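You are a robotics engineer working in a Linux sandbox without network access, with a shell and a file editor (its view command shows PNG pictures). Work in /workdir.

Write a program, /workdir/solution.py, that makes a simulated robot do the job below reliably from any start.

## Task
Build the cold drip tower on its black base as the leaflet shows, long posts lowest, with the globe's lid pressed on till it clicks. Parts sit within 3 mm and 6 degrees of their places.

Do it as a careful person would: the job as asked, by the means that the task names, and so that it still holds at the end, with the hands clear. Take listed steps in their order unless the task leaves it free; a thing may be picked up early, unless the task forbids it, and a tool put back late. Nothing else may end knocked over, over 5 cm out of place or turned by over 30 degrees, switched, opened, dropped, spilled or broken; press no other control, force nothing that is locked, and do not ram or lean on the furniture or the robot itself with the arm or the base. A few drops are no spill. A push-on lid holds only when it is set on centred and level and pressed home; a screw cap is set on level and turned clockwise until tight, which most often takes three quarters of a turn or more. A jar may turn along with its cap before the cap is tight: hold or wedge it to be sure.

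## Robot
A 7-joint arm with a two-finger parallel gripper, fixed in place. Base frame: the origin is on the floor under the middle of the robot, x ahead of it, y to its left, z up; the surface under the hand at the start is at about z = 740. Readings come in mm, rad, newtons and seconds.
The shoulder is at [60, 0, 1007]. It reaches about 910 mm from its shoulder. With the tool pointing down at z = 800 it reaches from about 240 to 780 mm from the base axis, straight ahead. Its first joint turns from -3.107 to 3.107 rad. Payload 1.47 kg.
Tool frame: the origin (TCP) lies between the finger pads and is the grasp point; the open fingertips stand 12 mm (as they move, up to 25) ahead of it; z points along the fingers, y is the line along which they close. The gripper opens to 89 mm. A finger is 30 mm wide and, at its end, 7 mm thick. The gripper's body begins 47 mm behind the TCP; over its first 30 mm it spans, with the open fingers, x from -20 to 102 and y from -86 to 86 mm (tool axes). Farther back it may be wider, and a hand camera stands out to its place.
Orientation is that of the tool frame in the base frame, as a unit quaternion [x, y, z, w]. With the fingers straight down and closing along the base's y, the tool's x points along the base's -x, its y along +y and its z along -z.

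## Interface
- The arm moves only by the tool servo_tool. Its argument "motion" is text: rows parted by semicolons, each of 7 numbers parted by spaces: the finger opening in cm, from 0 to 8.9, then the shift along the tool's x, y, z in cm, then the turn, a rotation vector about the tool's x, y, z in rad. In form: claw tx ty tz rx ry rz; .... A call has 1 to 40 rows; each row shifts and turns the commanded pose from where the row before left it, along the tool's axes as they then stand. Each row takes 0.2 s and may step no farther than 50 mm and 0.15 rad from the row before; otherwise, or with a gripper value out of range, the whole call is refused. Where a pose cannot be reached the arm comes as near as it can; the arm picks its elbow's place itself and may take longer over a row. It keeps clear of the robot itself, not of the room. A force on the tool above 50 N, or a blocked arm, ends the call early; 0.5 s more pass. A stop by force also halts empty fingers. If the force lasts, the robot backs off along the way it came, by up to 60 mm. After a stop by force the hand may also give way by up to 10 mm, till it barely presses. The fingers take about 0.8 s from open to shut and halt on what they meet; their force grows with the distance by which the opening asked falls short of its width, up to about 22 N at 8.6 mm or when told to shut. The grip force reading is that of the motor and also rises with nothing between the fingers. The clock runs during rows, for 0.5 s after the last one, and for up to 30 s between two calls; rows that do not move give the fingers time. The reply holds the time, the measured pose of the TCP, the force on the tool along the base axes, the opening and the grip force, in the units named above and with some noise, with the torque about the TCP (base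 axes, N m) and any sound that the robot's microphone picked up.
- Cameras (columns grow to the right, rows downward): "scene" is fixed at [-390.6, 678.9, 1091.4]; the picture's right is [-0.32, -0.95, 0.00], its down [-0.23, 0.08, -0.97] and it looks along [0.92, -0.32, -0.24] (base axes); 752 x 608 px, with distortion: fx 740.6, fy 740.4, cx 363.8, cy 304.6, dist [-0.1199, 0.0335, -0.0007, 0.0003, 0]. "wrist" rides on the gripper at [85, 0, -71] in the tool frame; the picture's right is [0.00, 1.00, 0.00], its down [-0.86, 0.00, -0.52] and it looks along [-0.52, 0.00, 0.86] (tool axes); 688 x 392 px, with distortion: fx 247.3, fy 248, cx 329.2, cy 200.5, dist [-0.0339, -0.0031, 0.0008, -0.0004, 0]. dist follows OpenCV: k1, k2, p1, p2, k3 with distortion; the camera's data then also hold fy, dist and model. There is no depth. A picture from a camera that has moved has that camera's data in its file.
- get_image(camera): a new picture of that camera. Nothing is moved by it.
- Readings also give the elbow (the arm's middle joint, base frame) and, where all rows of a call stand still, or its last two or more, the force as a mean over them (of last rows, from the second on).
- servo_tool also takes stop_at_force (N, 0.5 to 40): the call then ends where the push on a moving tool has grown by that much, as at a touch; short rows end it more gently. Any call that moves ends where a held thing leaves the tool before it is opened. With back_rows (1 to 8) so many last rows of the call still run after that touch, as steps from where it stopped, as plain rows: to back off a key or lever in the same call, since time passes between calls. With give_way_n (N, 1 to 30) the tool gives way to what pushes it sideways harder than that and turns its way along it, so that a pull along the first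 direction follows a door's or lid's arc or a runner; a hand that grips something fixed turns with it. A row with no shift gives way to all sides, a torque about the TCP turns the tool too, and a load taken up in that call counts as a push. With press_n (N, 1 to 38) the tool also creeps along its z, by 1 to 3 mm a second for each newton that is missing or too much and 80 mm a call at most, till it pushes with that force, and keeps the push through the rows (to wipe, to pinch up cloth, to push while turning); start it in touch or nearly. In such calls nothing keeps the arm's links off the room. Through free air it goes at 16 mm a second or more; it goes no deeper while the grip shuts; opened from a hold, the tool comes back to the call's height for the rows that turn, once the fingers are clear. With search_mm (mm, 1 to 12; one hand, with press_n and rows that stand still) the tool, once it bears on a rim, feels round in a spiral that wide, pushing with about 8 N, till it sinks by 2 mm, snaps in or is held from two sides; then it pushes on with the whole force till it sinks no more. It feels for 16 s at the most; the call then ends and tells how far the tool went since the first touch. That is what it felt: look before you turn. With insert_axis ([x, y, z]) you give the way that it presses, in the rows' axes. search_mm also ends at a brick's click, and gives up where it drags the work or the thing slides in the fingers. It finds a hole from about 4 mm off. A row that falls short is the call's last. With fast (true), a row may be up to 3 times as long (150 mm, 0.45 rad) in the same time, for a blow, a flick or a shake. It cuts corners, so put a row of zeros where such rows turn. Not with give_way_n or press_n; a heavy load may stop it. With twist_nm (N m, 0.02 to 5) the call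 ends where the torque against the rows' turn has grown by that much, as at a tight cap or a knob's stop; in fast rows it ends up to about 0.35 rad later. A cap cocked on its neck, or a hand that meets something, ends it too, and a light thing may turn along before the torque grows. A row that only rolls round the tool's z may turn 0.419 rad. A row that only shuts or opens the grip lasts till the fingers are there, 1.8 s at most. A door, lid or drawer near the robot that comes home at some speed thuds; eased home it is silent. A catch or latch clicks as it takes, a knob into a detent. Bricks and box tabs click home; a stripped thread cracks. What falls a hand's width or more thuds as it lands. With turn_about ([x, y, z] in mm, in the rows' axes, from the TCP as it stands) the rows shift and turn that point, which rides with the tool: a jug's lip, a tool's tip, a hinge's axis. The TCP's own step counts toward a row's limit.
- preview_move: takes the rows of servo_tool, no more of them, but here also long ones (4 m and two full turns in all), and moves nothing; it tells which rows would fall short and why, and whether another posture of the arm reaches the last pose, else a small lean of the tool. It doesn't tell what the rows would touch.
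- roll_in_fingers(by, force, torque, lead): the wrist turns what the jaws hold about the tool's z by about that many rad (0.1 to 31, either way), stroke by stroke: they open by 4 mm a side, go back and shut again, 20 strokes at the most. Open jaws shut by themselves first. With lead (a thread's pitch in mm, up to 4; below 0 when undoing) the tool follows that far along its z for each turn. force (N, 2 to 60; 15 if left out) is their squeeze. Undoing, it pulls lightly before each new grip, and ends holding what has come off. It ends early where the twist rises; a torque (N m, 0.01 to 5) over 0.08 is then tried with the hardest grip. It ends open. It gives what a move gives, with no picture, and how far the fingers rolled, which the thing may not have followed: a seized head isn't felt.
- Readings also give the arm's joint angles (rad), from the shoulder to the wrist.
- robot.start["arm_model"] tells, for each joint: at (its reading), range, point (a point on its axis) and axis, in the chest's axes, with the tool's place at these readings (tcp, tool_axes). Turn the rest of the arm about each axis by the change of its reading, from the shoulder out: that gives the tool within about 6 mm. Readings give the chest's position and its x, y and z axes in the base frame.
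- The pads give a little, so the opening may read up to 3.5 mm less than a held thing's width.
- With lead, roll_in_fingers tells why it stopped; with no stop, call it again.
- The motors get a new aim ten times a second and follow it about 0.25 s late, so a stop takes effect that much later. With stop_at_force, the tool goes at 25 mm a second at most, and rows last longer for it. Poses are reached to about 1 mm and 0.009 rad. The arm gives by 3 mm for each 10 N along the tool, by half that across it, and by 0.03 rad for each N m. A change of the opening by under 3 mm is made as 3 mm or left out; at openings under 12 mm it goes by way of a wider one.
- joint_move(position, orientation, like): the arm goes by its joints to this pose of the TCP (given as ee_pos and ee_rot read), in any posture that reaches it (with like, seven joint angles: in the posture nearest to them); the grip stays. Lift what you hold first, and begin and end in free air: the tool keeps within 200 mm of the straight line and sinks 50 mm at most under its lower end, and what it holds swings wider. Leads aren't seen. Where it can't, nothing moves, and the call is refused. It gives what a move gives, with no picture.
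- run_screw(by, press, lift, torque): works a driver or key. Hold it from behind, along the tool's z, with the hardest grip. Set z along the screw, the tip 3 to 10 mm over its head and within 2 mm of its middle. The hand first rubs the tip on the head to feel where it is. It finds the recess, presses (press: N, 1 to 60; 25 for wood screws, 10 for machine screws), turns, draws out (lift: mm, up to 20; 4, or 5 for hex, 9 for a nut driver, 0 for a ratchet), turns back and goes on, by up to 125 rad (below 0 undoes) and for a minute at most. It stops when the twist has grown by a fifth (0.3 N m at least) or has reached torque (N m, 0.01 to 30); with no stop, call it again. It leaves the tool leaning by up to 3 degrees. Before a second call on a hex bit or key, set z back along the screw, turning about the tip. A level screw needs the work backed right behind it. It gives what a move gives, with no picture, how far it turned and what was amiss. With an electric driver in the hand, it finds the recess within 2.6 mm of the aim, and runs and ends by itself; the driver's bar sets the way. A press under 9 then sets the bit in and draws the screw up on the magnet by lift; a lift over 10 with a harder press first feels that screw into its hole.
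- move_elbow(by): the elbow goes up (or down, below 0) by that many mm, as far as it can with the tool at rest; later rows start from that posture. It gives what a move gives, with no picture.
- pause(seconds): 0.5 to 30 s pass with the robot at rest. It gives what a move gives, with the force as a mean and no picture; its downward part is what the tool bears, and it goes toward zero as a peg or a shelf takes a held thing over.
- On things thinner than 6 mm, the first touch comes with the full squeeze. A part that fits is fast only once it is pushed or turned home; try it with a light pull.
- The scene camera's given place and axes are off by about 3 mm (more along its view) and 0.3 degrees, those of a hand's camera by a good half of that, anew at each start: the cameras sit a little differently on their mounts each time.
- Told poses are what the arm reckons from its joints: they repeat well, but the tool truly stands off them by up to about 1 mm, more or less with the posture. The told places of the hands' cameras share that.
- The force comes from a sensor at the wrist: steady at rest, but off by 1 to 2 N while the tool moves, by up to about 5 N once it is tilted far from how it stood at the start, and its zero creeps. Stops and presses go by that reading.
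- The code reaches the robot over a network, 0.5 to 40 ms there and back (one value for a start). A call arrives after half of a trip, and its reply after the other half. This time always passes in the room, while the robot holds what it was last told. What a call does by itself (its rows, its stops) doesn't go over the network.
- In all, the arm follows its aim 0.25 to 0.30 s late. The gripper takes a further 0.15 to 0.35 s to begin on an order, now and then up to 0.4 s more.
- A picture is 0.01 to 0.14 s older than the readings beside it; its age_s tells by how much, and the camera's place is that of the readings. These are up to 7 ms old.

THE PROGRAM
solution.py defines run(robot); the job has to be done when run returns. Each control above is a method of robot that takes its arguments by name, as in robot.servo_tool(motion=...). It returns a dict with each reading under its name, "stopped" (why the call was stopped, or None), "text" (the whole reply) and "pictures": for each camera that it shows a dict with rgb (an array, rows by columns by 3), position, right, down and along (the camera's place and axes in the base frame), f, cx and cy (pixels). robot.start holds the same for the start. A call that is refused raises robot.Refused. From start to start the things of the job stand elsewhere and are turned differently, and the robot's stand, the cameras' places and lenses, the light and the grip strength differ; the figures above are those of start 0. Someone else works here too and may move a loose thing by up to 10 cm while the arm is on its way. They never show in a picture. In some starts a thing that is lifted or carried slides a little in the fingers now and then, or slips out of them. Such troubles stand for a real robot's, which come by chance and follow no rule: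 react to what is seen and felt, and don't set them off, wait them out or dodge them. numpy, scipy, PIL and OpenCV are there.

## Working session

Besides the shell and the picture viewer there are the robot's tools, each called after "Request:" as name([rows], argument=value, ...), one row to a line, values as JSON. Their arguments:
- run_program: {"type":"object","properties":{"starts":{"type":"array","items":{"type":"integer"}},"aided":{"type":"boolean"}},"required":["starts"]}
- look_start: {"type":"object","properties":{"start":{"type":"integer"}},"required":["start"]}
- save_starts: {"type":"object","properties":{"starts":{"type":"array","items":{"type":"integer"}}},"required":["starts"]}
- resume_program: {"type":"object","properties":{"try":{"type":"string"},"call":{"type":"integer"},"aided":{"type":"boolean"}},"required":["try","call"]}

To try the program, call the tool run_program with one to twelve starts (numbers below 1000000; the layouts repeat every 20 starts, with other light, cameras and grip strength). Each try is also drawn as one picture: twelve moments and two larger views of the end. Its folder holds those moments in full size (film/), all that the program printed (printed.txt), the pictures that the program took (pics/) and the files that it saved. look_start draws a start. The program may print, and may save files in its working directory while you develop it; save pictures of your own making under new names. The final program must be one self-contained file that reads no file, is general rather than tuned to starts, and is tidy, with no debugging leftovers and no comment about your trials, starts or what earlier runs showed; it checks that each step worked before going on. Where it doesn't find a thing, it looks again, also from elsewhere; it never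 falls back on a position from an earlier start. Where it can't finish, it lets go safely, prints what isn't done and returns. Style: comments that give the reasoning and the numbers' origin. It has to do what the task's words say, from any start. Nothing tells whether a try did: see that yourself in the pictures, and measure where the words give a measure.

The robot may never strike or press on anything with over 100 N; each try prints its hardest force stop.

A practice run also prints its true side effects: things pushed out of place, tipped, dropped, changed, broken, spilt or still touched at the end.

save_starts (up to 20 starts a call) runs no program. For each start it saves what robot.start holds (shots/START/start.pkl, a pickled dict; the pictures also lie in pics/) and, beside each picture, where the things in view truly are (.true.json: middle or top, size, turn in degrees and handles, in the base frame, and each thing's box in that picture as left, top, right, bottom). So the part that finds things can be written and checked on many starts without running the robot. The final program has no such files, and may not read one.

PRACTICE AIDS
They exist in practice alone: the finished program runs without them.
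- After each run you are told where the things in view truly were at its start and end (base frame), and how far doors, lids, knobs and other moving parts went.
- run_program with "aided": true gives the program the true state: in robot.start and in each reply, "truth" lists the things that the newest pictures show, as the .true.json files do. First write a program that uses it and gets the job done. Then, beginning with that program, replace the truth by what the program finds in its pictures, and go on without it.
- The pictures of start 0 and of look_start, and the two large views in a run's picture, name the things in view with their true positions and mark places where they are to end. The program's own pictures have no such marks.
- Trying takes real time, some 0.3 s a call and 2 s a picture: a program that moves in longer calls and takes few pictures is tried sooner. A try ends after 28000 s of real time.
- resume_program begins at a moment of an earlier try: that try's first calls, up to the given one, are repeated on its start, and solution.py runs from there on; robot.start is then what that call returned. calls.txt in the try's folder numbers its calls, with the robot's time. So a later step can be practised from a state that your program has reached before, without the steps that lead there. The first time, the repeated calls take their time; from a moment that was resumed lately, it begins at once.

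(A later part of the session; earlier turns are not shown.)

```bash
cd /workdir; cp dev/final_018.py solution.py; cat src/00_head.py src/10_parts.py src/20_see.py
```

```text
"""Builds the cold drip tower in the leaflet's order.

The parts are found by their colours in the wrist camera's pictures and measured by fitting their
outlines. For each part a grasp is chosen that is in reach and clear of all else, both where the part
stands and at the tower. Each part is set down by touch and then checked by its depth and by sight.
Lengths are in mm, angles in rad and forces in N.
"""
import collections
import copy
import functools

import cv2
import numpy as np
from scipy import ndimage, signal
from scipy.spatial.transform import Rotation

BENCH = 740.0                              # height of the bench top, from the task
SHOULDER = np.array([60.0, 0.0, 1007.0])   # from the task
UP = np.array([0.0, 0.0, 1.0])


class Trouble(Exception):
    """A step did not work out; the text says what was seen or felt."""


def unit(v):
    return v / np.maximum(np.linalg.norm(v, axis=-1, keepdims=True), 1e-9)


def turn(vector):
    return Rotation.from_rotvec(vector).as_matrix()


def turn_z(angle):
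    return turn(np.multiply.outer(angle, UP))


def turn_between(a, b):
    """The shortest turn that takes direction a to direction b, as a rotation vector."""
    axis = np.cross(a, b)
    size = np.linalg.norm(axis)
    return axis / size * np.arctan2(size, a @ b) if size > 1e-9 else np.array([np.pi * (a @ b < 0), 0, 0])


def wrap(angle, period=2 * np.pi):
    return (angle + period / 2) % period - period / 2


def ramp(x, zero, one):
    return np.clip((x - zero) / (one - zero), 0, 1)


def level(angle):
    """The level direction at this angle from the x axis."""
    return np.stack([np.cos(angle), np.sin(angle), np.zeros_like(angle, float)], -1)


def flat_gap(a, b):
    return float(np.hypot(a[0] - b[0], a[1] - b[1]))


def without(things, *gone):
    return [thing for thing in things if thing not in gone]


# ------------------------------------------------------------------------------------------ the parts

class Shape:
    """A turned solid. Its cut lists (radius, height) corners, out from the middle of the foot, up the
    outside and back in. A detail is a further (cut, stuff) that stands at each of the three post places.
    Below the height bare the solid is bare steel."""

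    PAD, CELL = 80.0, 0.5

    def __init__(self, stuff, cut, detail=None, bare=0):
        self.stuff, self.bare, self.keyed = stuff, bare, detail is not None
        self.cut = np.array(cut, float)
        self.radius, self.height = self.cut.max(0)
        self.pieces = [(self.cut[self.cut[:, 1] >= bare], stuff, np.zeros(3))]
        if bare:
            self.pieces += [(self.cut[self.cut[:, 1] <= bare], 'steel', np.zeros(3))]
        if detail:
            self.pieces += [(np.array(detail[0], float), detail[1], place) for place in POST_PLACES]
        # A table of the signed distance over radius and height serves for sight lines and for clearances.
        grid = np.stack(np.meshgrid(np.arange(0, self.radius + self.PAD, self.CELL),
                                    np.arange(-self.PAD, self.height + self.PAD, self.CELL), indexing='ij'), -1)
        distance = np.full(grid.shape[:2], np.inf)
        inside = np.zeros(grid.shape[:2], bool)
        for a, b in zip(self.cut, np.roll(self.cut, -1, 0)):
            if (a[0] == 0 and b[0] == 0) or (a == b).all():
                continue
            share = np.clip((grid - a) @ (b - a) / ((b - a) @ (b - a)), 0, 1)
            distance = np.minimum(distance, np.linalg.norm(grid - a - share[..., None] * (b - a), axis=-1))
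            if a[1] != b[1]:
                crossing = a[0] + (grid[..., 1] - a[1]) * (b[0] - a[0]) / (b[1] - a[1])
                inside ^= ((a[1] > grid[..., 1]) != (b[1] > grid[..., 1])) & (crossing > grid[..., 0])
        self.table = np.where(inside, -distance, distance).astype(np.float32)

    def distance(self, points):
        """Signed distance of points given in the shape's own axes; far ones come out as PAD or more."""
        i = np.sqrt(points[..., 0] ** 2 + points[..., 1] ** 2) / self.CELL + 0.5
        j = (points[..., 2] + self.PAD) / self.CELL + 0.5
        return self.table[np.minimum(i, self.table.shape[0] - 1).astype(int),
                          np.clip(j, 0, self.table.shape[1] - 1).astype(int)]

    def skin(self, step):
        """Points about a step apart all over the surface."""
        rings = []
        for a, b in zip(self.cut[:-1], self.cut[1:]):
            for radius, height in np.linspace(a, b, int(np.linalg.norm(b - a) / step) + 2)[:-1]:
                angles = np.linspace(0, 2 * np.pi, int(2 * np.pi * radius / step) + 1, endpoint=False)
                rings.append(radius * level(angles + height) + height * UP)
        return np.concatenate(rings)


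class Block:
    """A box that stands on the middle of its foot, with 46 mm holes at these places in its top."""

    stuff = 'wood'

    def __init__(self, length, width, height, holes=()):
        self.pieces = [(np.array([(30.0, 0), (23, 0), (23, -10)]), None, place) for place in holes]
        self.half = np.array([length, width, height]) / 2
        self.radius, self.height = np.hypot(length, width) / 2, height

    def distance(self, points):
        x, y, z = np.moveaxis(np.abs(points - self.half[2] * UP) - self.half, -1, 0)
        outside = np.sqrt(np.maximum(x, 0) ** 2 + np.maximum(y, 0) ** 2 + np.maximum(z, 0) ** 2)
        return outside + np.minimum(np.maximum(np.maximum(x, y), z), 0)

    def skin(self, step):
        return block_skin(np.stack(np.meshgrid([-1, 1], [-1, 1], [0, 2]), -1) * self.half, step)


def post_cut(body, length):
    return [(0, 0), (8.9, 0), (8.9, body), (4, body), (3.8, length - 1.5), (2.4, length), (0, length)]


# All sizes were measured on the parts of the kit. Hollows that no finger enters are left filled.
POST_PLACES = 56 * level(np.radians([0, 120, 240]))
RACK_HOLES = np.array([[-45.0, 0, 34], [45.0, 0, 34]])
SHAPES = {
    'base': Shape('black', [(0, 0), (80, 0), (80, 13.2), (77.2, 16), (0, 16)],
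                  ([(4, 16), (3.8, 26.5), (2.4, 28), (0, 28)], 'brass')),
    'carafe': Shape('glass', [(0, 0), (31, 0), (33.2, 7), (33, 35.4), (21.8, 54), (21.8, 74), (0, 74)]),
    'long post': Shape('brass', post_cut(96, 119)),
    'short post': Shape('brass', post_cut(70, 82)),
    'plate': Shape('walnut', [(22.5, 0), (70.8, 0), (71, 12), (22.5, 12), (22.5, 0)],
                   ([(8, 12), (4.5, 12), (4.5, 0)], None)),
    'cylinder': Shape('glass', [(0, 0), (3.6, 0), (3.8, 6), (21.2, 13.5), (21.3, 28), (26.8, 28), (27, 74),
                                (24.6, 74), (24.6, 31), (0, 31)]),
    'disc': Shape('steel', [(0, 0), (23, 0), (23.2, 3), (3, 3), (3, 23), (5.8, 23), (5.8, 35), (0, 35)]),
    'spreader': Shape('copper', [(0, 0), (23, 0), (23, 6), (27.5, 6), (27.9, 16), (0, 16)]),
    'globe': Shape('glass', [(0, 0), (3.8, 0), (4, 6), (20.5, 7), (21.4, 17), (27.6, 24.5), (32.5, 31.4), (35.8, 39.2),
                             (37.1, 47), (36, 57), (32.4, 67), (24.4, 76), (24.5, 96), (0, 96)]),
    'lid': Shape('walnut', [(4, 0), (21, 0), (21, 6), (25.5, 6), (25.8, 18), (4.3, 18), (4, 0)]),
    'rod': Shape('brass', [(0, 0), (1, 0), (3, 5), (3, 82), (8.8, 82), (8.8, 96), (0, 96)], bare=82),
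    'rod stand': Shape('wood', [(0, 0), (16, 0), (16, 8), (9.3, 8), (9, 48), (0, 48)]),
    'post stand': Shape('wood', [(0, 0), (38, 0), (38, 10), (4, 10), (4, 22), (0, 22)]),   # its share of the board
    'rack': Block(190, 85, 34, RACK_HOLES),
    'leaflet': Block(440, 10, 310),
}


class Thing:
    """A shape at a place: foot is the middle of its foot, and the columns of axes are its own axes."""

    def __init__(self, kind, foot, axes=None):
        self.kind, self.shape = kind, SHAPES[kind]
        self.foot = np.array(foot, float)
        self.axes = np.eye(3) if axes is None else np.array(axes, float)

    @property
    def axis(self):
        return self.axes[:, 2]

    @property
    def middle(self):
        return self.foot + self.axis * self.shape.height / 2

    @property
    def heart(self):
        """The middle of the part of it that has its colour."""
        return self.foot + self.axis * (self.shape.bare + self.shape.height) / 2

    @property
    def tilt(self):
        return float(np.arccos(np.clip(self.axis[2], -1, 1)))

    @property
    def yaw(self):
        return float(np.arctan2(self.axes[1, 0], self.axes[0, 0]))

    @property
    def span(self):
        """Radius of a ball round the middle that holds all of the thing."""
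        return float(np.hypot(self.shape.radius, self.shape.height / 2))

    def place(self, points):
        return self.foot + points @ self.axes.T

    def distance(self, points):
        return self.shape.distance((points - self.foot) @ self.axes)

    def shift(self, step):
        """Moves by step[:3] and turns about the middle by step[3:]."""
        middle = self.middle + step[:3]
        self.axes = turn(step[3:]) @ self.axes
        self.foot = middle - self.axis * self.shape.height / 2

    def copy(self, lift=0.0):
        return Thing(self.kind, self.foot + lift * UP, self.axes)


# ------------------------------------------------------------------------------------------- the hand

def fingertip(opening):
    """How far the fingertips stand ahead of the TCP; the fingers swing on links 54.7 mm long."""
    return float(np.sqrt(54.7 ** 2 - (opening / 2 - 9.5) ** 2) - 29.4)


def hand_blocks(opening):
    """The hand as blocks of 2 x 2 x 2 corners in tool axes, the two fingers' four blocks each coming first.
    Each is given by its x range and by (inner y, outer y, z) at its front and at its back."""
    half, tip = opening / 2, fingertip(opening)
    elbow_y = np.interp(opening, [0, 18, 50, 89], [51, 59, 73, 86])
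    elbow_z = tip - np.interp(opening, [0, 18, 50, 89], [60, 63, 73, 78])
    finger = [(-15, 15, (half, half + 7, tip), (half, half + 7, tip - 11)),
              (-15, 15, (half, half + 13, tip - 11), (half, half + 13, tip - 38)),
              (-17, 17, (half + 1, half + 20, tip - 38), (half + 1, half + 24, tip - 52)),
              (-17, 17, (half + 4, half + 24, tip - 45), (30, elbow_y, elbow_z))]
    finger += [(x0, x1, (-a[0], -a[1], a[2]), (-b[0], -b[1], b[2])) for x0, x1, a, b in finger]
    rest = [(-20, 20, (-elbow_y, elbow_y, min(elbow_z, -47)), (-60, 60, -100)),   # the links' roots
            (-26, 26, (-53, 53, -47), (-53, 53, -90)),                             # the body
            (-38, 38, (-53, 53, -90), (-45, 45, -175)),
            (-56, -30, (-15, 15, -78), (-15, 15, -120)),                           # its connector
            (77, 112, (-14, 14, -60), (-14, 14, -100)),                            # the camera
            (30, 100, (-14, 14, -95), (-14, 14, -150))]                            # and its bracket
    return np.array([[[[(x, end[side], end[2]) for side in (0, 1)] for end in (front, back)] for x in (x0, x1)]
                     for x0, x1, front, back in finger + rest], float)


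def block_skin(corners, step):
    """Points about a step apart on the faces of one such block."""
    points = corners
    for axis in range(3):
        low, high = np.take(points, 0, axis), np.take(points, 1, axis)
        points = np.linspace(low, high, int(np.linalg.norm(high - low, axis=-1).max() / step) + 2, axis=axis)
    outer = np.ones(points.shape[:3], bool)
    outer[1:-1, 1:-1, 1:-1] = False
    return points[outer]


# ------------------------------------------------------------------------------------------- pictures

class Camera:
    """What all pictures of one camera share: how it truly sits on its mount, and its view of the bench wood."""

    def __init__(self):
        self.offset = np.zeros(6)   # shift and turn from the told place, in the camera's own axes
        self.wood = None

    def wood_colour(self, logs):
        """The log colour of the bench wood. The tint holds for a whole run, the brightness does not."""
        logs = logs[::3, ::3].reshape(-1, 3)
        tint = np.c_[logs[:, 0] - logs[:, 1], logs[:, 1] - logs[:, 2]]
        middle, spread = ((0.19, 0.55), (0.16, 0.32)) if self.wood is None else (-np.diff(self.wood), (0.04, 0.07))
        wood = logs[(np.abs(tint - middle) < spread).all(1) & (logs[:, 1] > np.log(70))]
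        if len(wood) < 0.05 * len(logs):
            return np.log([170.0, 145.0, 98.0]) if self.wood is None else self.wood
        colour = np.median(wood, 0)
        return colour if self.wood is None else self.wood + np.mean(colour - self.wood)


class View:
    """One picture, with its colours taken relative to the bench wood so that the light drops out."""

    def __init__(self, picture, camera, hand=None):
        self.camera = camera
        self.told_place = np.array(picture['position'], float)
        self.told_axes = Rotation.from_matrix(np.c_[picture['right'], picture['down'], picture['along']]).as_matrix()
        self.focal = np.array([picture['f'], picture.get('fy', picture['f'])])
        self.centre = np.array([picture['cx'], picture['cy']])
        self.dist = np.array(picture.get('dist', [0] * 5), float)
        self.size = np.array(picture['rgb'].shape[1::-1])
        self.offset = None

        rgb = cv2.GaussianBlur(picture['rgb'].astype(np.float32), (0, 0), 0.7) + 4
        self.wood = camera.wood_colour(np.log(rgb))
        rgb /= np.exp(self.wood).astype(np.float32)
        # Edges are sought in mixes that are linear in the colour, so that blur does not shift them. Each mix
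        # is scaled by about twice what the wood's own grain gives: redness, warmth, lightness.
        self.mixes = rgb @ np.array([[1 / 0.03, -1.35 / 0.03, 0.35 / 0.03], [0, 1 / 0.08, -1 / 0.08],
                                     [0.33 / 0.15] * 3], np.float32).T
        # In log colours grey lies at a warmth of -0.31 from the wood, and redness is 0 for both of them.
        logs = np.log(rgb)
        light, warm = logs[..., 1], logs[..., 1] - logs[..., 2]
        red = logs[..., 0] - logs[..., 1] - 0.35 * warm
        grey = ramp(warm, -0.1, -0.2) * ramp(np.abs(red), 0.08, 0.04)
        # Glass is greener than the bench, whose warmer planks are a little green too, but never as green as paint.
        tint = red + np.interp(warm, [-0.25, -0.1, 0, 0.15], [0, -0.012, 0, 0.05])
        stuffs = {'glass': (ramp(tint, -0.015, -0.05) * ramp(red, -0.24, -0.18) * ramp(warm, 0.2, 0.1)
                            * ramp(light, -1.1, -0.8)),
                  'walnut': ramp(red, 0.04, 0.1) * ramp(red, 0.34, 0.26) * ramp(light, -0.05, -0.25),
                  'copper': ramp(red, 0.16, 0.3),
                  'brass': ramp(warm, 0.18, 0.36) * ramp(red, 0.16, 0.08),
                  'steel': grey * ramp(light, -0.75, -0.55),
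                  'black': grey * ramp(light, -0.35, -0.55),
                  'wood': ramp(np.abs(red), 0.06, 0.035) * ramp(np.abs(warm), 0.17, 0.1) * ramp(light, -0.9, -0.6)}
        self.stuffs = {name: (255 * share).astype(np.uint8) for name, share in stuffs.items()}
        self.open = np.full(light.shape, 255, np.uint8)   # where the hand is not in the way
        if hand is not None:
            tcp, tool, opening = hand
            self.leave_out([tcp + block_skin(corners, 8) @ tool.T for corners in hand_blocks(opening)[:10]])

    def leave_out(self, skins):
        """Leaves out of the view what each of these sets of points encloses, and 4 pixels round that."""
        rest = np.full_like(self.open, 255)
        for points in skins:
            pixels, ahead = self.project(points, margin=-300)
            if ahead.sum() > 2:
                cv2.fillConvexPoly(rest, cv2.convexHull(pixels[ahead].astype(np.int32)), 0)
        self.open = cv2.min(self.open, cv2.erode(rest, np.ones((9, 9), np.uint8)))

    def ignoring(self, things):
        """The same view with these things left out of it."""
        view = copy.copy(self)
        view.leave_out([thing.place(thing.shape.skin(15)) for thing in things])
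        return view

    def centre_on_fingers(self, tcp, tool, opening):
        """Shifts the camera sideways so that the fingers lie evenly about the tool's middle. What they hold is
        then seen where it is reckoned to be, and its seat is measured against that."""
        across = np.arange(-60, 60.1, 0.25)
        points = np.stack(np.broadcast_arrays(15.0, across, fingertip(opening) - np.arange(3, 36, 2)[:, None]), -1)
        light = np.log(np.maximum(sample(self.mixes, self.project(tcp + points @ tool.T)[0])[..., 2], 0.1))
        slopes = np.diff(light, axis=1) * (np.abs(np.abs(across[1:]) - opening / 2 - 7) < 11)
        # An edge and its mirror image have opposite slopes, so folding them shows twice the middle's offset.
        folded = signal.fftconvolve(slopes, slopes, axes=1).sum(0)
        near = folded[len(folded) // 2 - 16:len(folded) // 2 + 17]
        self.camera.offset = self.camera.offset - [(np.argmin(near) - 16) * 0.25 / 2, 0, 0, 0, 0, 0]

    def pose(self):
        """The camera's place and axes with its mount's error taken out."""
        if self.offset is not self.camera.offset:
            self.offset = self.camera.offset
            self.corrected = self.told_place + self.told_axes @ self.offset[:3], self.told_axes @ turn(self.offset[3:])
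        return self.corrected

    def project(self, points, margin=2):
        """The pixels of points, and which of them fall in the picture."""
        place, axes = self.pose()
        local = ((points - place) @ axes).astype(np.float32)
        depth = np.maximum(local[..., 2], 1e-3)
        x, y = np.clip(local[..., 0] / depth, -3, 3), np.clip(local[..., 1] / depth, -3, 3)
        k1, k2, p1, p2, k3 = self.dist.tolist()
        r2 = x * x + y * y
        gain = 1 + r2 * (k1 + r2 * (k2 + r2 * k3))
        u = (x * gain + 2 * p1 * x * y + p2 * (r2 + 2 * x * x)) * float(self.focal[0]) + float(self.centre[0])
        v = (y * gain + p1 * (r2 + 2 * y * y) + 2 * p2 * x * y) * float(self.focal[1]) + float(self.centre[1])
        # Far off the axis the lens model folds back into the picture, hence the bound on r2.
        last_u, last_v = self.size - 1 - margin
        seen = (r2 < 4) & (u > margin) & (v > margin) & (u < last_u) & (v < last_v)
        return np.stack([u, v], -1), seen

    def shows(self, points):
        """Which of the points are in the picture and not behind the hand."""
        pixels, seen = self.project(points)
        return seen & (sample(self.open, pixels) > 200)

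    def silhouette(self, thing, from_height=0):
        """Where in the picture a turned thing is, as a mask of zeros and ones."""
        mask = np.zeros(self.open.shape, np.uint8)
        cut = thing.shape.cut[thing.shape.cut[:, 1] >= from_height]
        rings = cut[:, None, :1] * level(np.linspace(0, 2 * np.pi, 24, endpoint=False)) + cut[:, None, 1:] * UP
        pixels, seen = self.project(thing.place(rings), margin=-300)
        pixels = (pixels * 8).astype(np.int32)
        for i in np.flatnonzero(seen[:-1].all(1) & seen[1:].all(1)):
            cv2.fillConvexPoly(mask, cv2.convexHull(pixels[i:i + 2].reshape(-1, 2)), 1, shift=3)
        if cut[0, 0] > 10 and seen.all():   # what shows through a plate's hole
            ends = [cv2.fillConvexPoly(np.zeros_like(mask), pixels[i], 1, shift=3) for i in (0, -2)]
            mask[(ends[0] & ends[1]) > 0] = 0
        return mask

    def telling(self, stuff):
        """How much each pixel says on whether this stuff is there: glass shows its tint only before wood,
        and other stuffs lose theirs behind glass."""
        if stuff == 'glass':
            return cv2.min(cv2.add(self.stuffs['glass'], self.stuffs['wood']), self.open)
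        return cv2.min(255 - self.stuffs['glass'] // 2, self.open)


def sample(layer, pixels):
    """Bilinear samples of a picture at an array of pixels of any shape."""
    flat = pixels.reshape(-1, 2)
    padded = np.zeros(((len(flat) // 1024 + 1) * 1024, 2), np.float32)
    padded[:len(flat)] = flat
    values = cv2.remap(layer, padded.reshape(-1, 1024, 2), None, cv2.INTER_LINEAR, borderMode=cv2.BORDER_REPLICATE)
    return values.reshape((-1,) + layer.shape[2:])[:len(flat)].reshape(pixels.shape[:-1] + layer.shape[2:])


# ----------------------------------------------------------------------------------- fitting outlines

def cut_outline(cut, eye, step):
    """Edge points of one turned piece as seen from eye, in its own axes: the points, the edge's direction,
    the way out of the solid, and whether the edge is a border against the background or only a crease."""
    runs = np.diff(cut, axis=0)
    normals = unit(runs[:, ::-1] * [1, -1])
    away, bearing = max(np.hypot(eye[0], eye[1]), 1e-6), np.arctan2(eye[1], eye[0])
    found = []
    for (radius, height), before, after in zip(cut[1:-1], normals[:-1], normals[1:]):
        bend = before[0] * after[1] - before[1] * after[0]
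        if radius == 0 or bend <= 0:
            continue
        out = level(np.linspace(0, 2 * np.pi, max(10, int(2 * np.pi * radius / step)), endpoint=False))
        facing = [n[0] * (out @ eye - radius) + n[1] * (eye[2] - height) > 0 for n in (before, after)]
        border = facing[0] != facing[1]
        keep = border | (facing[0] & facing[1] & (bend > 0.9))
        both, out = before + after, out[keep]
        found.append((radius * out + height * UP, np.cross(UP, out), both[0] * out + both[1] * UP, border[keep]))
    for start, run, normal in zip(cut, runs, normals):
        if normal[0] < 0.05:
            continue
        cosine = (start[0] - normal[1] * (eye[2] - start[1]) / normal[0]) / away
        count = int(np.linalg.norm(run) / step)
        if abs(cosine) < 1 and count:
            radii, heights = (start + (np.arange(count)[:, None] + 0.5) / count * run).T
            for out in level(bearing + np.array([1, -1]) * np.arccos(cosine)):
                found.append((np.outer(radii, out) + np.outer(heights, UP),
                              np.tile(run[0] * out + run[1] * UP, (count, 1)),
                              np.tile(normal[0] * out + normal[1] * UP, (count, 1)), np.ones(count, bool)))
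    return [np.concatenate(column) for column in zip(*found)] if found else None


def hidden(points, eye, things):
    """Which of the points lie behind one of the things."""
    lengths = np.linalg.norm(eye - points, axis=1)
    ways = (eye - points) / lengths[:, None]
    blocked = np.zeros(len(points), bool)
    for thing in things:
        nearest = np.einsum('ij,ij->i', thing.middle - points, ways)
        inside = thing.span ** 2 - np.sum((thing.middle - points) ** 2, 1) + nearest ** 2
        rays = np.flatnonzero((inside > 0) & (nearest > -thing.span) & ~blocked)
        if len(rays):
            chord = np.sqrt(inside[rays])
            first, last = np.maximum(nearest[rays] - chord, 1), np.clip(nearest[rays] + chord, 1, lengths[rays])
            along = np.linspace(first, last, 40, axis=1)
            blocked[rays] = thing.distance(points[rays, None] + along[..., None] * ways[rays, None]).min(1) < -0.3
    return blocked


class Edges:
    """For one thing in one view: the points of its outline, and the picture's edges across each of them."""

    def __init__(self, thing, view, others, reach):
        eye = view.pose()[0]
        scale = np.linalg.norm(thing.middle - eye) / view.focal[0]
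        blockers = [thing] + [other for other in others if other is not thing and other.shape.stuff != 'glass']
        parts = []
        for cut, stuff, place in thing.shape.pieces:
            found = cut_outline(cut, (eye - thing.foot) @ thing.axes - place, max(3.5 * scale, 2.0))
            if found is not None:
                parts.append(self.search(thing, view, stuff, thing.place(found[0] + place), found[1] @ thing.axes.T,
                                         found[2] @ thing.axes.T, found[3], blockers, reach))
        self.points, self.across, self.pixel, self.offsets, self.strengths = (np.concatenate(c) for c in zip(*parts))

    @staticmethod
    def search(thing, view, stuff, points, along, outward, border, blockers, reach):
        eye, axes = view.pose()
        sight = points - eye
        across = unit(np.cross(along, sight))
        across *= np.sign(np.einsum('ij,ij->i', across, outward))[:, None]
        keep = view.shows(points)
        keep[keep] = ~hidden(points[keep] + 0.6 * (across + unit(outward))[keep], eye, blockers)
        points, across, sight, border = points[keep], across[keep], sight[keep], border[keep]
        # Half-pixel steps across the edge, each the mean of three samples along it.
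        pixel = (sight @ axes[:, 2]) / view.focal[0]
        steps = np.arange(-2 * reach - 5, 2 * reach + 6) / 2
        lines = points[:, None] + steps[:, None] * (pixel[:, None] * across)[:, None]
        beside = (pixel[:, None] * unit(np.cross(sight, across)))[:, None]
        pixels = view.project(np.stack([lines - 1.2 * beside, lines, lines + 1.2 * beside]))[0]
        mixes = sample(view.mixes, pixels).mean(0)
        change = mixes[:, 4:] - mixes[:, :-4]
        if stuff == 'glass':
            # Glass makes whatever lies behind it greener, so only a rise in redness outward counts in full.
            change[..., 0] *= np.where(border[:, None] & (change[..., 0] < 0), 0.3, 1.3)
        slope = np.linalg.norm(change, axis=-1)[:, 2:-2]
        before, here, after = slope[:, :-2], slope[:, 1:-1], slope[:, 2:]
        peak = (here > before) & (here >= after) & (sample(view.open, pixels[1])[:, 5:-5] > 200)
        offsets = steps[5:-5] + 0.25 * peak * (before - after) / np.minimum(before - 2 * here + after, -1e-6)
        strengths = peak * here ** 3 / (here ** 3 + 1.0)
        if stuff is not None:
            # An edge counts for more where the part's own colour ends at it.
            share = sample(view.stuffs[stuff], pixels).mean(0) / 255
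            ends = np.clip(0.45 + 0.55 * (share[:, :-10] - share[:, 10:]) + 0.2 * share[:, :-10], 0.1, 1)
            strengths *= np.where(border[:, None], ends, 0.3)
        else:
            strengths *= 0.6
        return points, across, pixel, offsets, strengths

    def rates(self, pivot):
        """How many pixels each point moves across its edge for a shift, and for a turn about the pivot."""
        return np.c_[self.across, np.cross(self.points - pivot, self.across)] / self.pixel[:, None]

    def pull(self, moved, window):
        """Each point's miss to the edges within about a window of it, and how sure that is."""
        miss = self.offsets - moved[:, None]
        weights = self.strengths * np.exp(-0.5 * (miss / window) ** 2)
        total = weights.sum(1)
        return (weights * miss).sum(1) / (total + 1e-9), np.minimum(total, 1)


def freedom(sideways=0.0, upward=0.0, tilt=0.0, yaw=0.0):
    """The motions that a fit may make, as columns scaled by how far off each is likely to be."""
    spreads = np.array([sideways, sideways, upward, tilt, tilt, yaw])
    return np.diag(spreads)[:, spreads > 0]


def fit(jobs, views, others, reaches=(8, 4, 3), mount=None):
    """Moves each (thing, freedom) of jobs so that its outline falls on the edges in the views. With mount,
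    a freedom too, the views' camera is corrected as well. Gives each thing's share of outline on an edge."""
    sizes = [free.shape[1] for _, free in jobs] + [0 if mount is None else mount.shape[1]]
    slots = np.split(np.arange(sum(sizes)), np.cumsum(sizes)[:-1])
    total = np.zeros(sum(sizes))
    for reach in reaches:
        terms = []
        for index, (thing, free) in enumerate(jobs):
            for view in views:
                if not view.project(thing.middle, margin=-40)[1]:
                    continue
                edges = Edges(thing, view, others, reach)
                rates = np.zeros((len(edges.points), len(total)))
                rates[:, slots[index]] = edges.rates(thing.middle) @ free
                if mount is not None:
                    eye, axes = view.pose()
                    rates[:, slots[-1]] = -edges.rates(eye) @ np.kron(np.eye(2), axes) @ mount
                terms.append((index, edges, rates))
        step = np.zeros(len(total))
        for window in np.geomspace(reach / 2, 0.8, 6):
            # Neighbouring points err together, so each counts as if it were good to 2 pixels only.
            normal, right = 4 * np.eye(len(total)), -4 * (total + step)
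            for _, edges, rates in terms:
                miss, sure = edges.pull(rates @ step, window)
                normal += (rates.T * sure) @ rates
                right += (rates.T * sure) @ miss
            step += np.linalg.solve(normal, right)
        total += step
        for (thing, free), slot in zip(jobs, slots):
            thing.shift(free @ step[slot])
        if mount is not None:
            views[0].camera.offset = views[0].camera.offset + mount @ step[slots[-1]]
    support = np.zeros((len(jobs), 2))
    for index, edges, rates in terms:
        support[index] += edges.pull(rates @ step, 1.0)[1].sum(), len(rates)
    return support[:, 0] / np.maximum(support[:, 1], 20)
```

```bash
cd /workdir; cat src/30_find.py
```

```text
# ------------------------------------------------------------------------------------- finding things

CELL = 4.0   # of the maps of the bench

# How each kind can come to rest, as (tilt in degrees, height of its lowest point over the bench). Posts stand
# on a 10 mm board, the rod 6 mm up in its stand, and glass may sit in the rack, on a plate or lean on something.
RESTS = {
    'base': [(0, 0)], 'plate': [(0, 0)],
    'long post': [(0, 10)], 'short post': [(0, 10)], 'rod': [(0, 6)],
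    'lid': [(0, 0)], 'spreader': [(0, 0)], 'disc': [(0, 0)],
    'carafe': [(0, 0), (90, 0)],
    'cylinder': [(0, 0), (0, 6), (25, 0), (70, 0)],
    'globe': [(0, 0), (0, 13), (25, 0), (59, 0)],
}
# The further rests of parts that have been dropped or knocked: on their sides, leaning on an edge, or on top of
# the posts' board or a plate (10 and 12 mm high) or the rack (34 mm).
FALLEN = {
    'long post': [(0, 0), (90, 0), (90, 11), (70, 0), (110, 0)],
    'short post': [(0, 0), (90, 0), (90, 11), (70, 0), (110, 0)],
    'rod': [(86, 0), (86, 11)],
    'lid': [(0, 11), (0, 34), (30, 0)], 'spreader': [(0, 11), (0, 34), (30, 0)], 'disc': [(0, 11), (0, 34)],
    'carafe': [(106, 0)], 'cylinder': [(90, 0)],
}


def vote(views, stuff, points):
    """The share of the views that show this stuff at each point."""
    yes, asked = np.zeros(points.shape[:-1]), np.full(points.shape[:-1], 0.1 * len(views))
    for view in views:
        pixels, seen = view.project(points)
        weight = seen * (sample(view.telling(stuff), pixels) / 255)
        yes += np.minimum(sample(view.stuffs[stuff], pixels) / 255, weight)
        asked += weight
    return yes / asked


def bench_map(centre, half):
    """A square grid of points on the bench."""
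    steps = np.arange(-half, half + CELL / 2, CELL)
    x, y = np.meshgrid(centre[0] + steps, centre[1] + steps, indexing='ij')
    return np.stack([x, y, np.full_like(x, BENCH)], -1)


def peaks(score, apart, least, most):
    """The cells of a map's highest separate peaks."""
    tops = np.argwhere((score == ndimage.maximum_filter(score, 2 * int(apart / CELL) + 1)) & (score > least))
    return [tuple(cell) for cell in sorted(tops, key=lambda cell: -score[tuple(cell)])[:most]]


def round_mean(layer, radius):
    size = 2 * int(radius / CELL) + 1
    disc = cv2.getStructuringElement(cv2.MORPH_ELLIPSE, (size, size)).astype(float)
    return cv2.filter2D(layer, -1, disc / disc.sum(), borderType=cv2.BORDER_CONSTANT)


def likeness(thing, views, others):
    """From 0 to 1, how well the thing's silhouette and the patch of its colour cover each other."""
    both, either = 0.0, 100.0
    for view in views:
        if not view.project(thing.middle)[1]:
            continue
        eye = view.pose()[0]
        away = np.linalg.norm(thing.heart - eye)
        own = view.silhouette(thing, thing.shape.bare)
        rim = cv2.dilate(own, np.ones((3, 3), np.uint8), iterations=int(7 * view.focal[0] / away) + 1)
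        x, y, w, h = cv2.boundingRect(rim)
        box = np.s_[y:y + h, x:x + w]
        weight = view.telling(thing.shape.stuff)[box] / 255.0 * rim[box]
        for other in others:
            if other is thing or other.shape.stuff == 'wood':
                continue
            apart = np.linalg.norm(np.cross(unit(thing.middle - eye), other.middle - eye))
            if apart < other.span + thing.span * np.linalg.norm(other.middle - eye) / away:
                covered = view.silhouette(other, other.shape.bare)[box] > 0
                if np.linalg.norm(other.middle - eye) < away and other.shape.stuff != 'glass':
                    weight[covered] = 0
                elif other.shape.stuff == thing.shape.stuff:
                    weight[covered & (own[box] == 0)] = 0
        colour = np.minimum(view.stuffs[thing.shape.stuff][box] / 255.0, weight)
        both += (colour * own[box]).sum()
        either += np.where(own[box], weight, colour).sum()
    if thing.kind == 'disc' and thing.tilt > 1.5:   # on its side only about a quarter of it looks like steel
        return min(4 * both / either, 0.6)
    return both / either


def presence(thing, views, others):
    """From 0 to 1, how well both the edges and the colours in the views speak for a thing just where it is."""
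    outlines = [Edges(thing, view, others, 2) for view in views]
    sure = [edges.pull(np.zeros(len(edges.points)), 1.2)[1] for edges in outlines]
    return float(np.sqrt(sum(map(np.sum, sure)) / max(sum(map(len, sure)), 20) * likeness(thing, views, others)))


def overlaps(thing, other):
    """Whether two things would fill much of the same room."""
    if np.linalg.norm(thing.middle - other.middle) > thing.span + other.span:
        return False
    points = thing.shape.skin(8)
    if thing.shape.radius < 10:   # all the skin of a post can lie on that of another
        points = np.r_[points, points * [0, 0, 1]]
    depth = -other.distance(thing.place(points)).min()
    return depth > min(7, other.shape.radius / 3) or np.linalg.norm(thing.middle - other.middle) < 15


def find_yaw(thing, views):
    """Turns a base or plate so that its three pins or holes fall where the ring through them changes colour."""
    angles = np.radians(np.arange(0, 360, 2))
    ring = thing.place(56 * level(angles) + (24 if thing.kind == 'base' else 12) * UP)
    change = np.zeros(len(angles))
    for view in views:
        seen = view.shows(ring)
        if seen.sum() > 40:
            mixes = sample(view.mixes, view.project(ring)[0])
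            around = ndimage.median_filter(mixes, (15, 1), mode='wrap')
            change += seen * np.minimum(np.linalg.norm(mixes - around, axis=1), 3)
    change = ndimage.uniform_filter1d(change.reshape(3, -1).sum(0), 3, mode='wrap')
    thing.axes = thing.axes @ turn_z(angles[np.argmax(change)])


def find_shaft(rod, views, tilts):
    """Turns a rod about its knob to where a thin line of steel leaves that at one of these tilts, if there is one."""
    axes = np.array([turn(tilt * level(np.radians(np.arange(0, 360, 2)))) for tilt in tilts])
    knob = rod.heart
    steel = vote(views, 'steel', knob - np.arange(15, 80, 4)[:, None] * axes[:, :, None, :, 2]).mean(-1)
    line = steel - ndimage.median_filter(steel, (1, 25), mode='wrap')   # broad grey, such as paper, drops out
    if line.max() > 0.3:
        rod.axes = axes[np.unravel_index(np.argmax(line), line.shape)]
        rod.foot += knob - rod.heart
    return line.max() > 0.3


def settle(thing, views, others, reaches=(8, 4, 3)):
    """Fits a thing that rests somewhere, and gives the share of its outline that lies on edges."""
    heights = BENCH + np.array([0] + [lift for tilt, lift in RESTS[thing.kind] if not tilt])
    yaw = 0.05 * thing.shape.keyed
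    if thing.shape.stuff != 'glass' and thing.tilt < 0.1 and np.abs(heights - thing.foot[2]).min() < 0.5:
        return fit([(thing, freedom(5, 0, 0, yaw))], views, others, reaches)[0]
    support = fit([(thing, freedom(5, 3, 0.15, 0.2))], views, others, reaches)[0]
    if thing.tilt > 0.1:   # glass on its 8 mm spout falls over before it leans this far
        return support
    thing.shift(np.r_[0, 0, 0, turn_between(thing.axis, UP)])
    rest = heights[np.argmin(np.abs(heights - thing.foot[2]))]
    known = abs(rest - thing.foot[2]) < 5
    thing.foot[2] = rest if known else thing.foot[2]
    return fit([(thing, freedom(3, 0 if known else 2, 0, yaw))], views, others, (4, 3))[0]


def rated(thing, views, others):
    """Fits a thing and gives it a score from 0 to 1."""
    thing.score = np.sqrt(settle(thing, views, others) * likeness(thing, views, others))
    return thing


def with_best_lean(glass, views, others):
    """The bulk of the globe or the cylinder, round a point 47 mm up, shows far better than the way it leans.
    So all leans about that point are tried, 10 degrees apart."""
    leans = [tilt * level(bearing) for tilt in np.radians(np.arange(10, 70, 10))
             for bearing in np.arange(0, 2 * np.pi, np.radians(10) / np.sin(tilt))]
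    trials = [Thing(glass.kind, glass.foot + 47 * (glass.axis - axes[:, 2]), axes) for axes in turn(leans)]
    trial = rated(max(trials, key=lambda trial: likeness(trial, views, others)), views, others)
    return max(rated(glass, views, others), trial, key=lambda thing: thing.score)


def with_best_end(post, views, others):
    """The long sides of a lying post fix all but its place along its axis and which end is which."""
    trials = [Thing(post.kind, post.middle + slide * post.axis - axes[:, 2] * post.shape.height / 2, axes)
              for axes in (post.axes, post.axes @ turn([np.pi, 0, 0])) for slide in np.arange(-27, 28, 3)]
    return rated(max(trials, key=lambda trial: presence(trial, views, others)), views, others)


def candidates(kind, rests, views, grid, allowed, others, most):
    """Fitted poses of this kind, each with a score, at so many of the spots that show its colour."""
    shape = SHAPES[kind]
    marks = shape.skin(shape.radius / 2.5)
    marks = marks[marks[:, 2] >= shape.bare]
    heart = marks.mean(0)
    marks = (marks[::len(marks) // 70 + 1] - heart) * 0.93
    poses = []   # for each rest: the axes that it can have, and the height of the heart
    for tilt, lift in rests:
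        axes = turn(np.radians(tilt) * level(np.linspace(0, 2 * np.pi, 16 if tilt else 1, endpoint=False)))
        poses.append((axes, BENCH + lift - ((shape.skin(5) - heart) @ axes[0].T)[:, 2].min()))
    score = np.zeros(allowed.shape)
    for height in {round(height / 10) * 10 for _, height in poses}:
        layer = np.zeros(allowed.shape)
        layer[allowed] = vote(views, shape.stuff, grid[allowed] + (height - BENCH) * UP)
        for other in others:
            if other.shape.stuff == shape.stuff:
                layer[other.distance(grid + (height - BENCH) * UP) < 4] = 0
        score = np.maximum(score, round_mean(layer, shape.radius))
    nudges = (bench_map([0, 0], 12) - BENCH * UP).reshape(-1, 3)
    found = []
    for cell in peaks(score * allowed, max(shape.radius, 20), 0.15, most):
        trials = []
        for axes, height in poses:
            hearts = grid[cell] + (height - BENCH) * UP + nudges[::1 if len(axes) == 1 else 2]
            shares = vote(views, shape.stuff, hearts[:, None, None] + marks @ axes.transpose(0, 2, 1)).mean(-1)
            best = shares.max(0)
            bearings = np.flatnonzero((best >= np.roll(best, 1)) & (best >= np.roll(best, -1)))
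            for j in bearings[np.argsort(-best[bearings])][:2]:
                trials.append((best[j], Thing(kind, hearts[np.argmax(shares[:, j])] - axes[j] @ heart, axes[j])))
        for share, thing in trials:
            if share > max(0.2, max(share for share, _ in trials) - 0.12):
                if shape.keyed:
                    settle(thing, views, others, (8,))
                    find_yaw(thing, views)
                if shape.bare and thing.tilt > 0.1 and not find_shaft(thing, views, [thing.tilt]):
                    continue
                found.append(rated(thing, views, others))
    return found


def fallen_discs(views, spots, others):
    """On its side, at 119 degrees, the disc mirrors the bench. Only its stem and the top of its rim gleam, as a T."""
    top = np.array([0, 23.0, 1.5])
    rim = 23 * level(np.radians(np.arange(45, 136, 7.5))) + 1.5 * UP
    gleams = np.r_[np.outer(np.arange(12, 35, 3), UP), rim] - top
    beside = np.array([(x, 0, z) for x in (-14, 14) for z in (20, 35)] + [(x, 32, 1.5) for x in (-12, 0, 12)]) - top
    axes = turn_z(np.radians(np.arange(0, 360, 10))) @ turn([np.radians(119), 0, 0])
    tops = spots + 41 * UP
    tops = tops[np.argsort(-vote(views, 'steel', tops))[:600]]
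    on, off = (vote(views, 'steel', tops[:, None, None] + marks @ axes.transpose(0, 2, 1)).mean(-1)
               for marks in (gleams, beside))
    score, found = on - off, []
    while score.max() > 0.15 and len(found) < 6:
        i, j = np.unravel_index(np.argmax(score), score.shape)
        found.append(rated(Thing('disc', tops[i] - axes[j] @ top, axes[j]), views, others))
        score[np.ix_(np.linalg.norm(tops - tops[i], axis=1) < 25, axes[:, :, 2] @ axes[j, :, 2] > 0.6)] = 0
    return [disc for disc in found if disc.tilt > 1.5]


def leaning_plate(views, spots, others):
    """A plate on its edge is sought all over, then in ever finer steps, where most of it falls on walnut."""
    own = [view.ignoring([other for other in others if other.shape.stuff == 'walnut']) for view in views]
    ring = level(np.linspace(0, 2 * np.pi, 16, endpoint=False))
    marks = np.r_[68 * ring, 46 * ring[::2], 26 * ring[::4]]

    def best_of(poses):
        """A pose is the middle's place on the bench and a turn about a level axis; the edge stands on the bench."""
        tilts = np.linalg.norm(poses[:, 2:], axis=1)
        middles = np.c_[poses[:, :2], BENCH + 71 * np.sin(tilts) + 6 * np.abs(np.cos(tilts))]
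        axes = turn(np.c_[poses[:, 2:], 0 * tilts])
        i = np.argmax(vote(own, 'walnut', middles[:, None] + marks @ axes.transpose(0, 2, 1)).mean(1))
        return poses[i], Thing('plate', middles[i] - 6 * axes[i, :, 2], axes[i])

    walnut = np.max([vote(own, 'walnut', spots + height * UP) for height in (20, 45, 70)], 0)
    places = np.unique(np.round(spots[np.argsort(-walnut)[:1500], :2] / 16), axis=0) * 16
    leans = np.concatenate([tilt * ring[:, :2] for tilt in (0.3, 0.8, 1.3)])
    pose, plate = best_of(np.array([[*place, *lean] for place in places for lean in leans]))
    steps = np.stack(np.meshgrid(*[(-1, 0, 1)] * 4), -1).reshape(-1, 4) * [8, 8, 0.12, 0.12]
    for scale in (1, 1, 1, 0.5, 0.5, 0.25):
        pose, plate = best_of(pose + scale * steps)
    settle(plate, views, others, (8, 4))
    find_yaw(plate, views)
    return [rated(plate, views, others)]


# Kinds that could be taken for one another are sought together. Large parts come before the small ones of the
# same colour, and glass, which is the faintest, comes last.
GROUPS = [['base'], ['plate'], ['long post', 'short post'], ['rod'], ['lid'], ['spreader'], ['disc'],
          ['carafe', 'cylinder', 'globe']]


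def find_parts(wanted, views, grid, allowed, known, fallen=False, floor=0.0):
    """Finds the wanted kinds, each as often as it is listed, clear of the known things."""
    bases = [thing for thing in known if thing.kind == 'base']

    def rank(thing):
        """The kit is laid out within about 450 mm of its base; what stands farther off may be other people's."""
        return thing.score * (1 - 0.4 * ramp(flat_gap(thing.foot, bases[0].foot), 480, 650) if bases else 1)

    found = []
    for group in GROUPS:
        missing = [kind for kind in wanted if kind in group]
        pool = []
        for kind in dict.fromkeys(missing):
            rests = [(tilt, floor + lift) for tilt, lift in RESTS[kind] + FALLEN.get(kind, []) * fallen]
            paper = [thing for thing in known if thing.kind == 'leaflet' and kind == 'disc']   # it is as grey as steel
            own = [view.ignoring(paper) for view in views] if paper else views
            pool += candidates(kind, rests, own, grid, allowed, known + found, 2 * len(missing) + 2)
            if fallen and not floor and kind in ('disc', 'plate') and allowed.any():
                pool += (fallen_discs if kind == 'disc' else leaning_plate)(own, grid[allowed], known + found)
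        for thing in sorted(pool, key=rank, reverse=True):
            if rank(thing) > 0.3 and thing.kind in missing and not any(
                    overlaps(thing, other) for other in known + found if other.shape.stuff != 'wood'):
                missing.remove(thing.kind)
                found.append(thing)
    for i, thing in enumerate(found):
        if thing.kind == 'globe':
            found[i] = with_best_lean(thing, views, without(known + found, thing))
        elif thing.kind.endswith('post') and thing.tilt > 0.5:
            found[i] = with_best_end(thing, views, without(known + found, thing))
    return found


def best_match(template, angles, allowed):
    """The score, cell and angle at which a template fits best. template(u, v, angle) gives pairs of a map and
    its weights, for offsets u along and v across the angle."""
    offsets = bench_map([0, 0], 260) - BENCH * UP
    best = (-np.inf, None, None)
    for angle in angles:
        pairs = template(offsets @ level(angle), offsets @ level(angle + np.pi / 2), angle)
        score = sum(cv2.filter2D(np.float32(layer), -1, np.float32(weights), borderType=cv2.BORDER_CONSTANT)
                    for layer, weights in pairs)
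        cell = np.unravel_index(np.argmax(np.where(allowed, score, -np.inf)), score.shape)
        best = max(best, (score[cell], cell, angle), key=lambda match: match[0])
    return best


def find_bench(views, grid):
    """The cells of the map that are on the bench: all that its largest patch of wood encloses."""
    wood = ndimage.binary_opening(round_mean(vote(views, 'wood', grid), 10) > 0.55, iterations=3)
    labels, count = ndimage.label(wood)
    if not count:
        return wood
    cells = np.argwhere(labels == 1 + np.argmax(np.bincount(labels.ravel())[1:]))
    return cv2.fillConvexPoly(np.zeros(wood.shape, np.uint8), cv2.convexHull(cells[:, ::-1].astype(np.int32)), 1) > 0


def find_leaflets(views, grid, bench):
    """Leaflets stand on a straight foot with white behind it and wood before it, and lean back by 30 degrees."""
    wood = vote(views, 'wood', grid)
    white = ndimage.grey_closing(vote(views, 'steel', grid), 9) * (1 - wood)
    leaflets = []

    def template(u, v, _):
        along = np.abs(u) < 210
        behind, before = along & (v > 0) & (v < 50), along & (v < 0) & (v > -30)
        ends = (np.abs(np.abs(u) - 230) < 20) & (v > 0) & (v < 50)
        return [(white, (behind * 1.0 - before - ends) / behind.sum()), (wood, -1.0 * behind / behind.sum())]

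    allowed = ndimage.binary_erosion(bench, iterations=8)   # the grey floor behind the bench's edge looks much the same
    for _ in range(2):
        score, cell, angle = best_match(template, np.radians(np.arange(0, 360, 5)), allowed)
        if score < 0.3:
            break
        score, cell, angle = best_match(template, angle + np.radians(np.arange(-3, 4)), allowed)
        leaflets.append(Thing('leaflet', grid[cell], turn_z(angle) @ turn([-np.radians(28), 0, 0])))
        allowed &= np.linalg.norm(grid - grid[cell], axis=-1) > 400
    return leaflets


def find_rack(views, grid, allowed):
    """The rack is wood on wood, so it is known by the edges of its top and of its two holes."""
    top = grid + SHAPES['rack'].height * UP
    slopes, count = np.zeros((2,) + allowed.shape), np.zeros(allowed.shape)
    for view in views:
        pixels, seen = view.project(top)
        seen = ndimage.binary_erosion(seen & (sample(view.open, pixels) > 200))
        light = sample(view.mixes, pixels)[..., 2]
        slopes += seen * np.tanh(np.array(np.gradient(light)) / 0.6)
        count += seen
    slopes /= count + 1

    def template(u, v, angle):
        # The top is lighter than the shadow round it and in its holes.
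        holes = np.hypot(np.abs(u) - 45, v) - 23
        lit = ramp(np.minimum(np.minimum(95 - np.abs(u), 42.5 - np.abs(v)), holes), -3, 3)
        weights = np.array(np.gradient(lit)) * np.where(holes < 10, 2, 1)
        return zip(slopes, weights / np.abs(weights).sum())

    score, cell, angle = best_match(template, np.radians(np.arange(0, 180, 5)), allowed)
    score, cell, angle = best_match(template, angle + np.radians(np.arange(-3, 4)), allowed)
    return [Thing('rack', grid[cell], turn_z(angle))] if score > 0.2 else []
```

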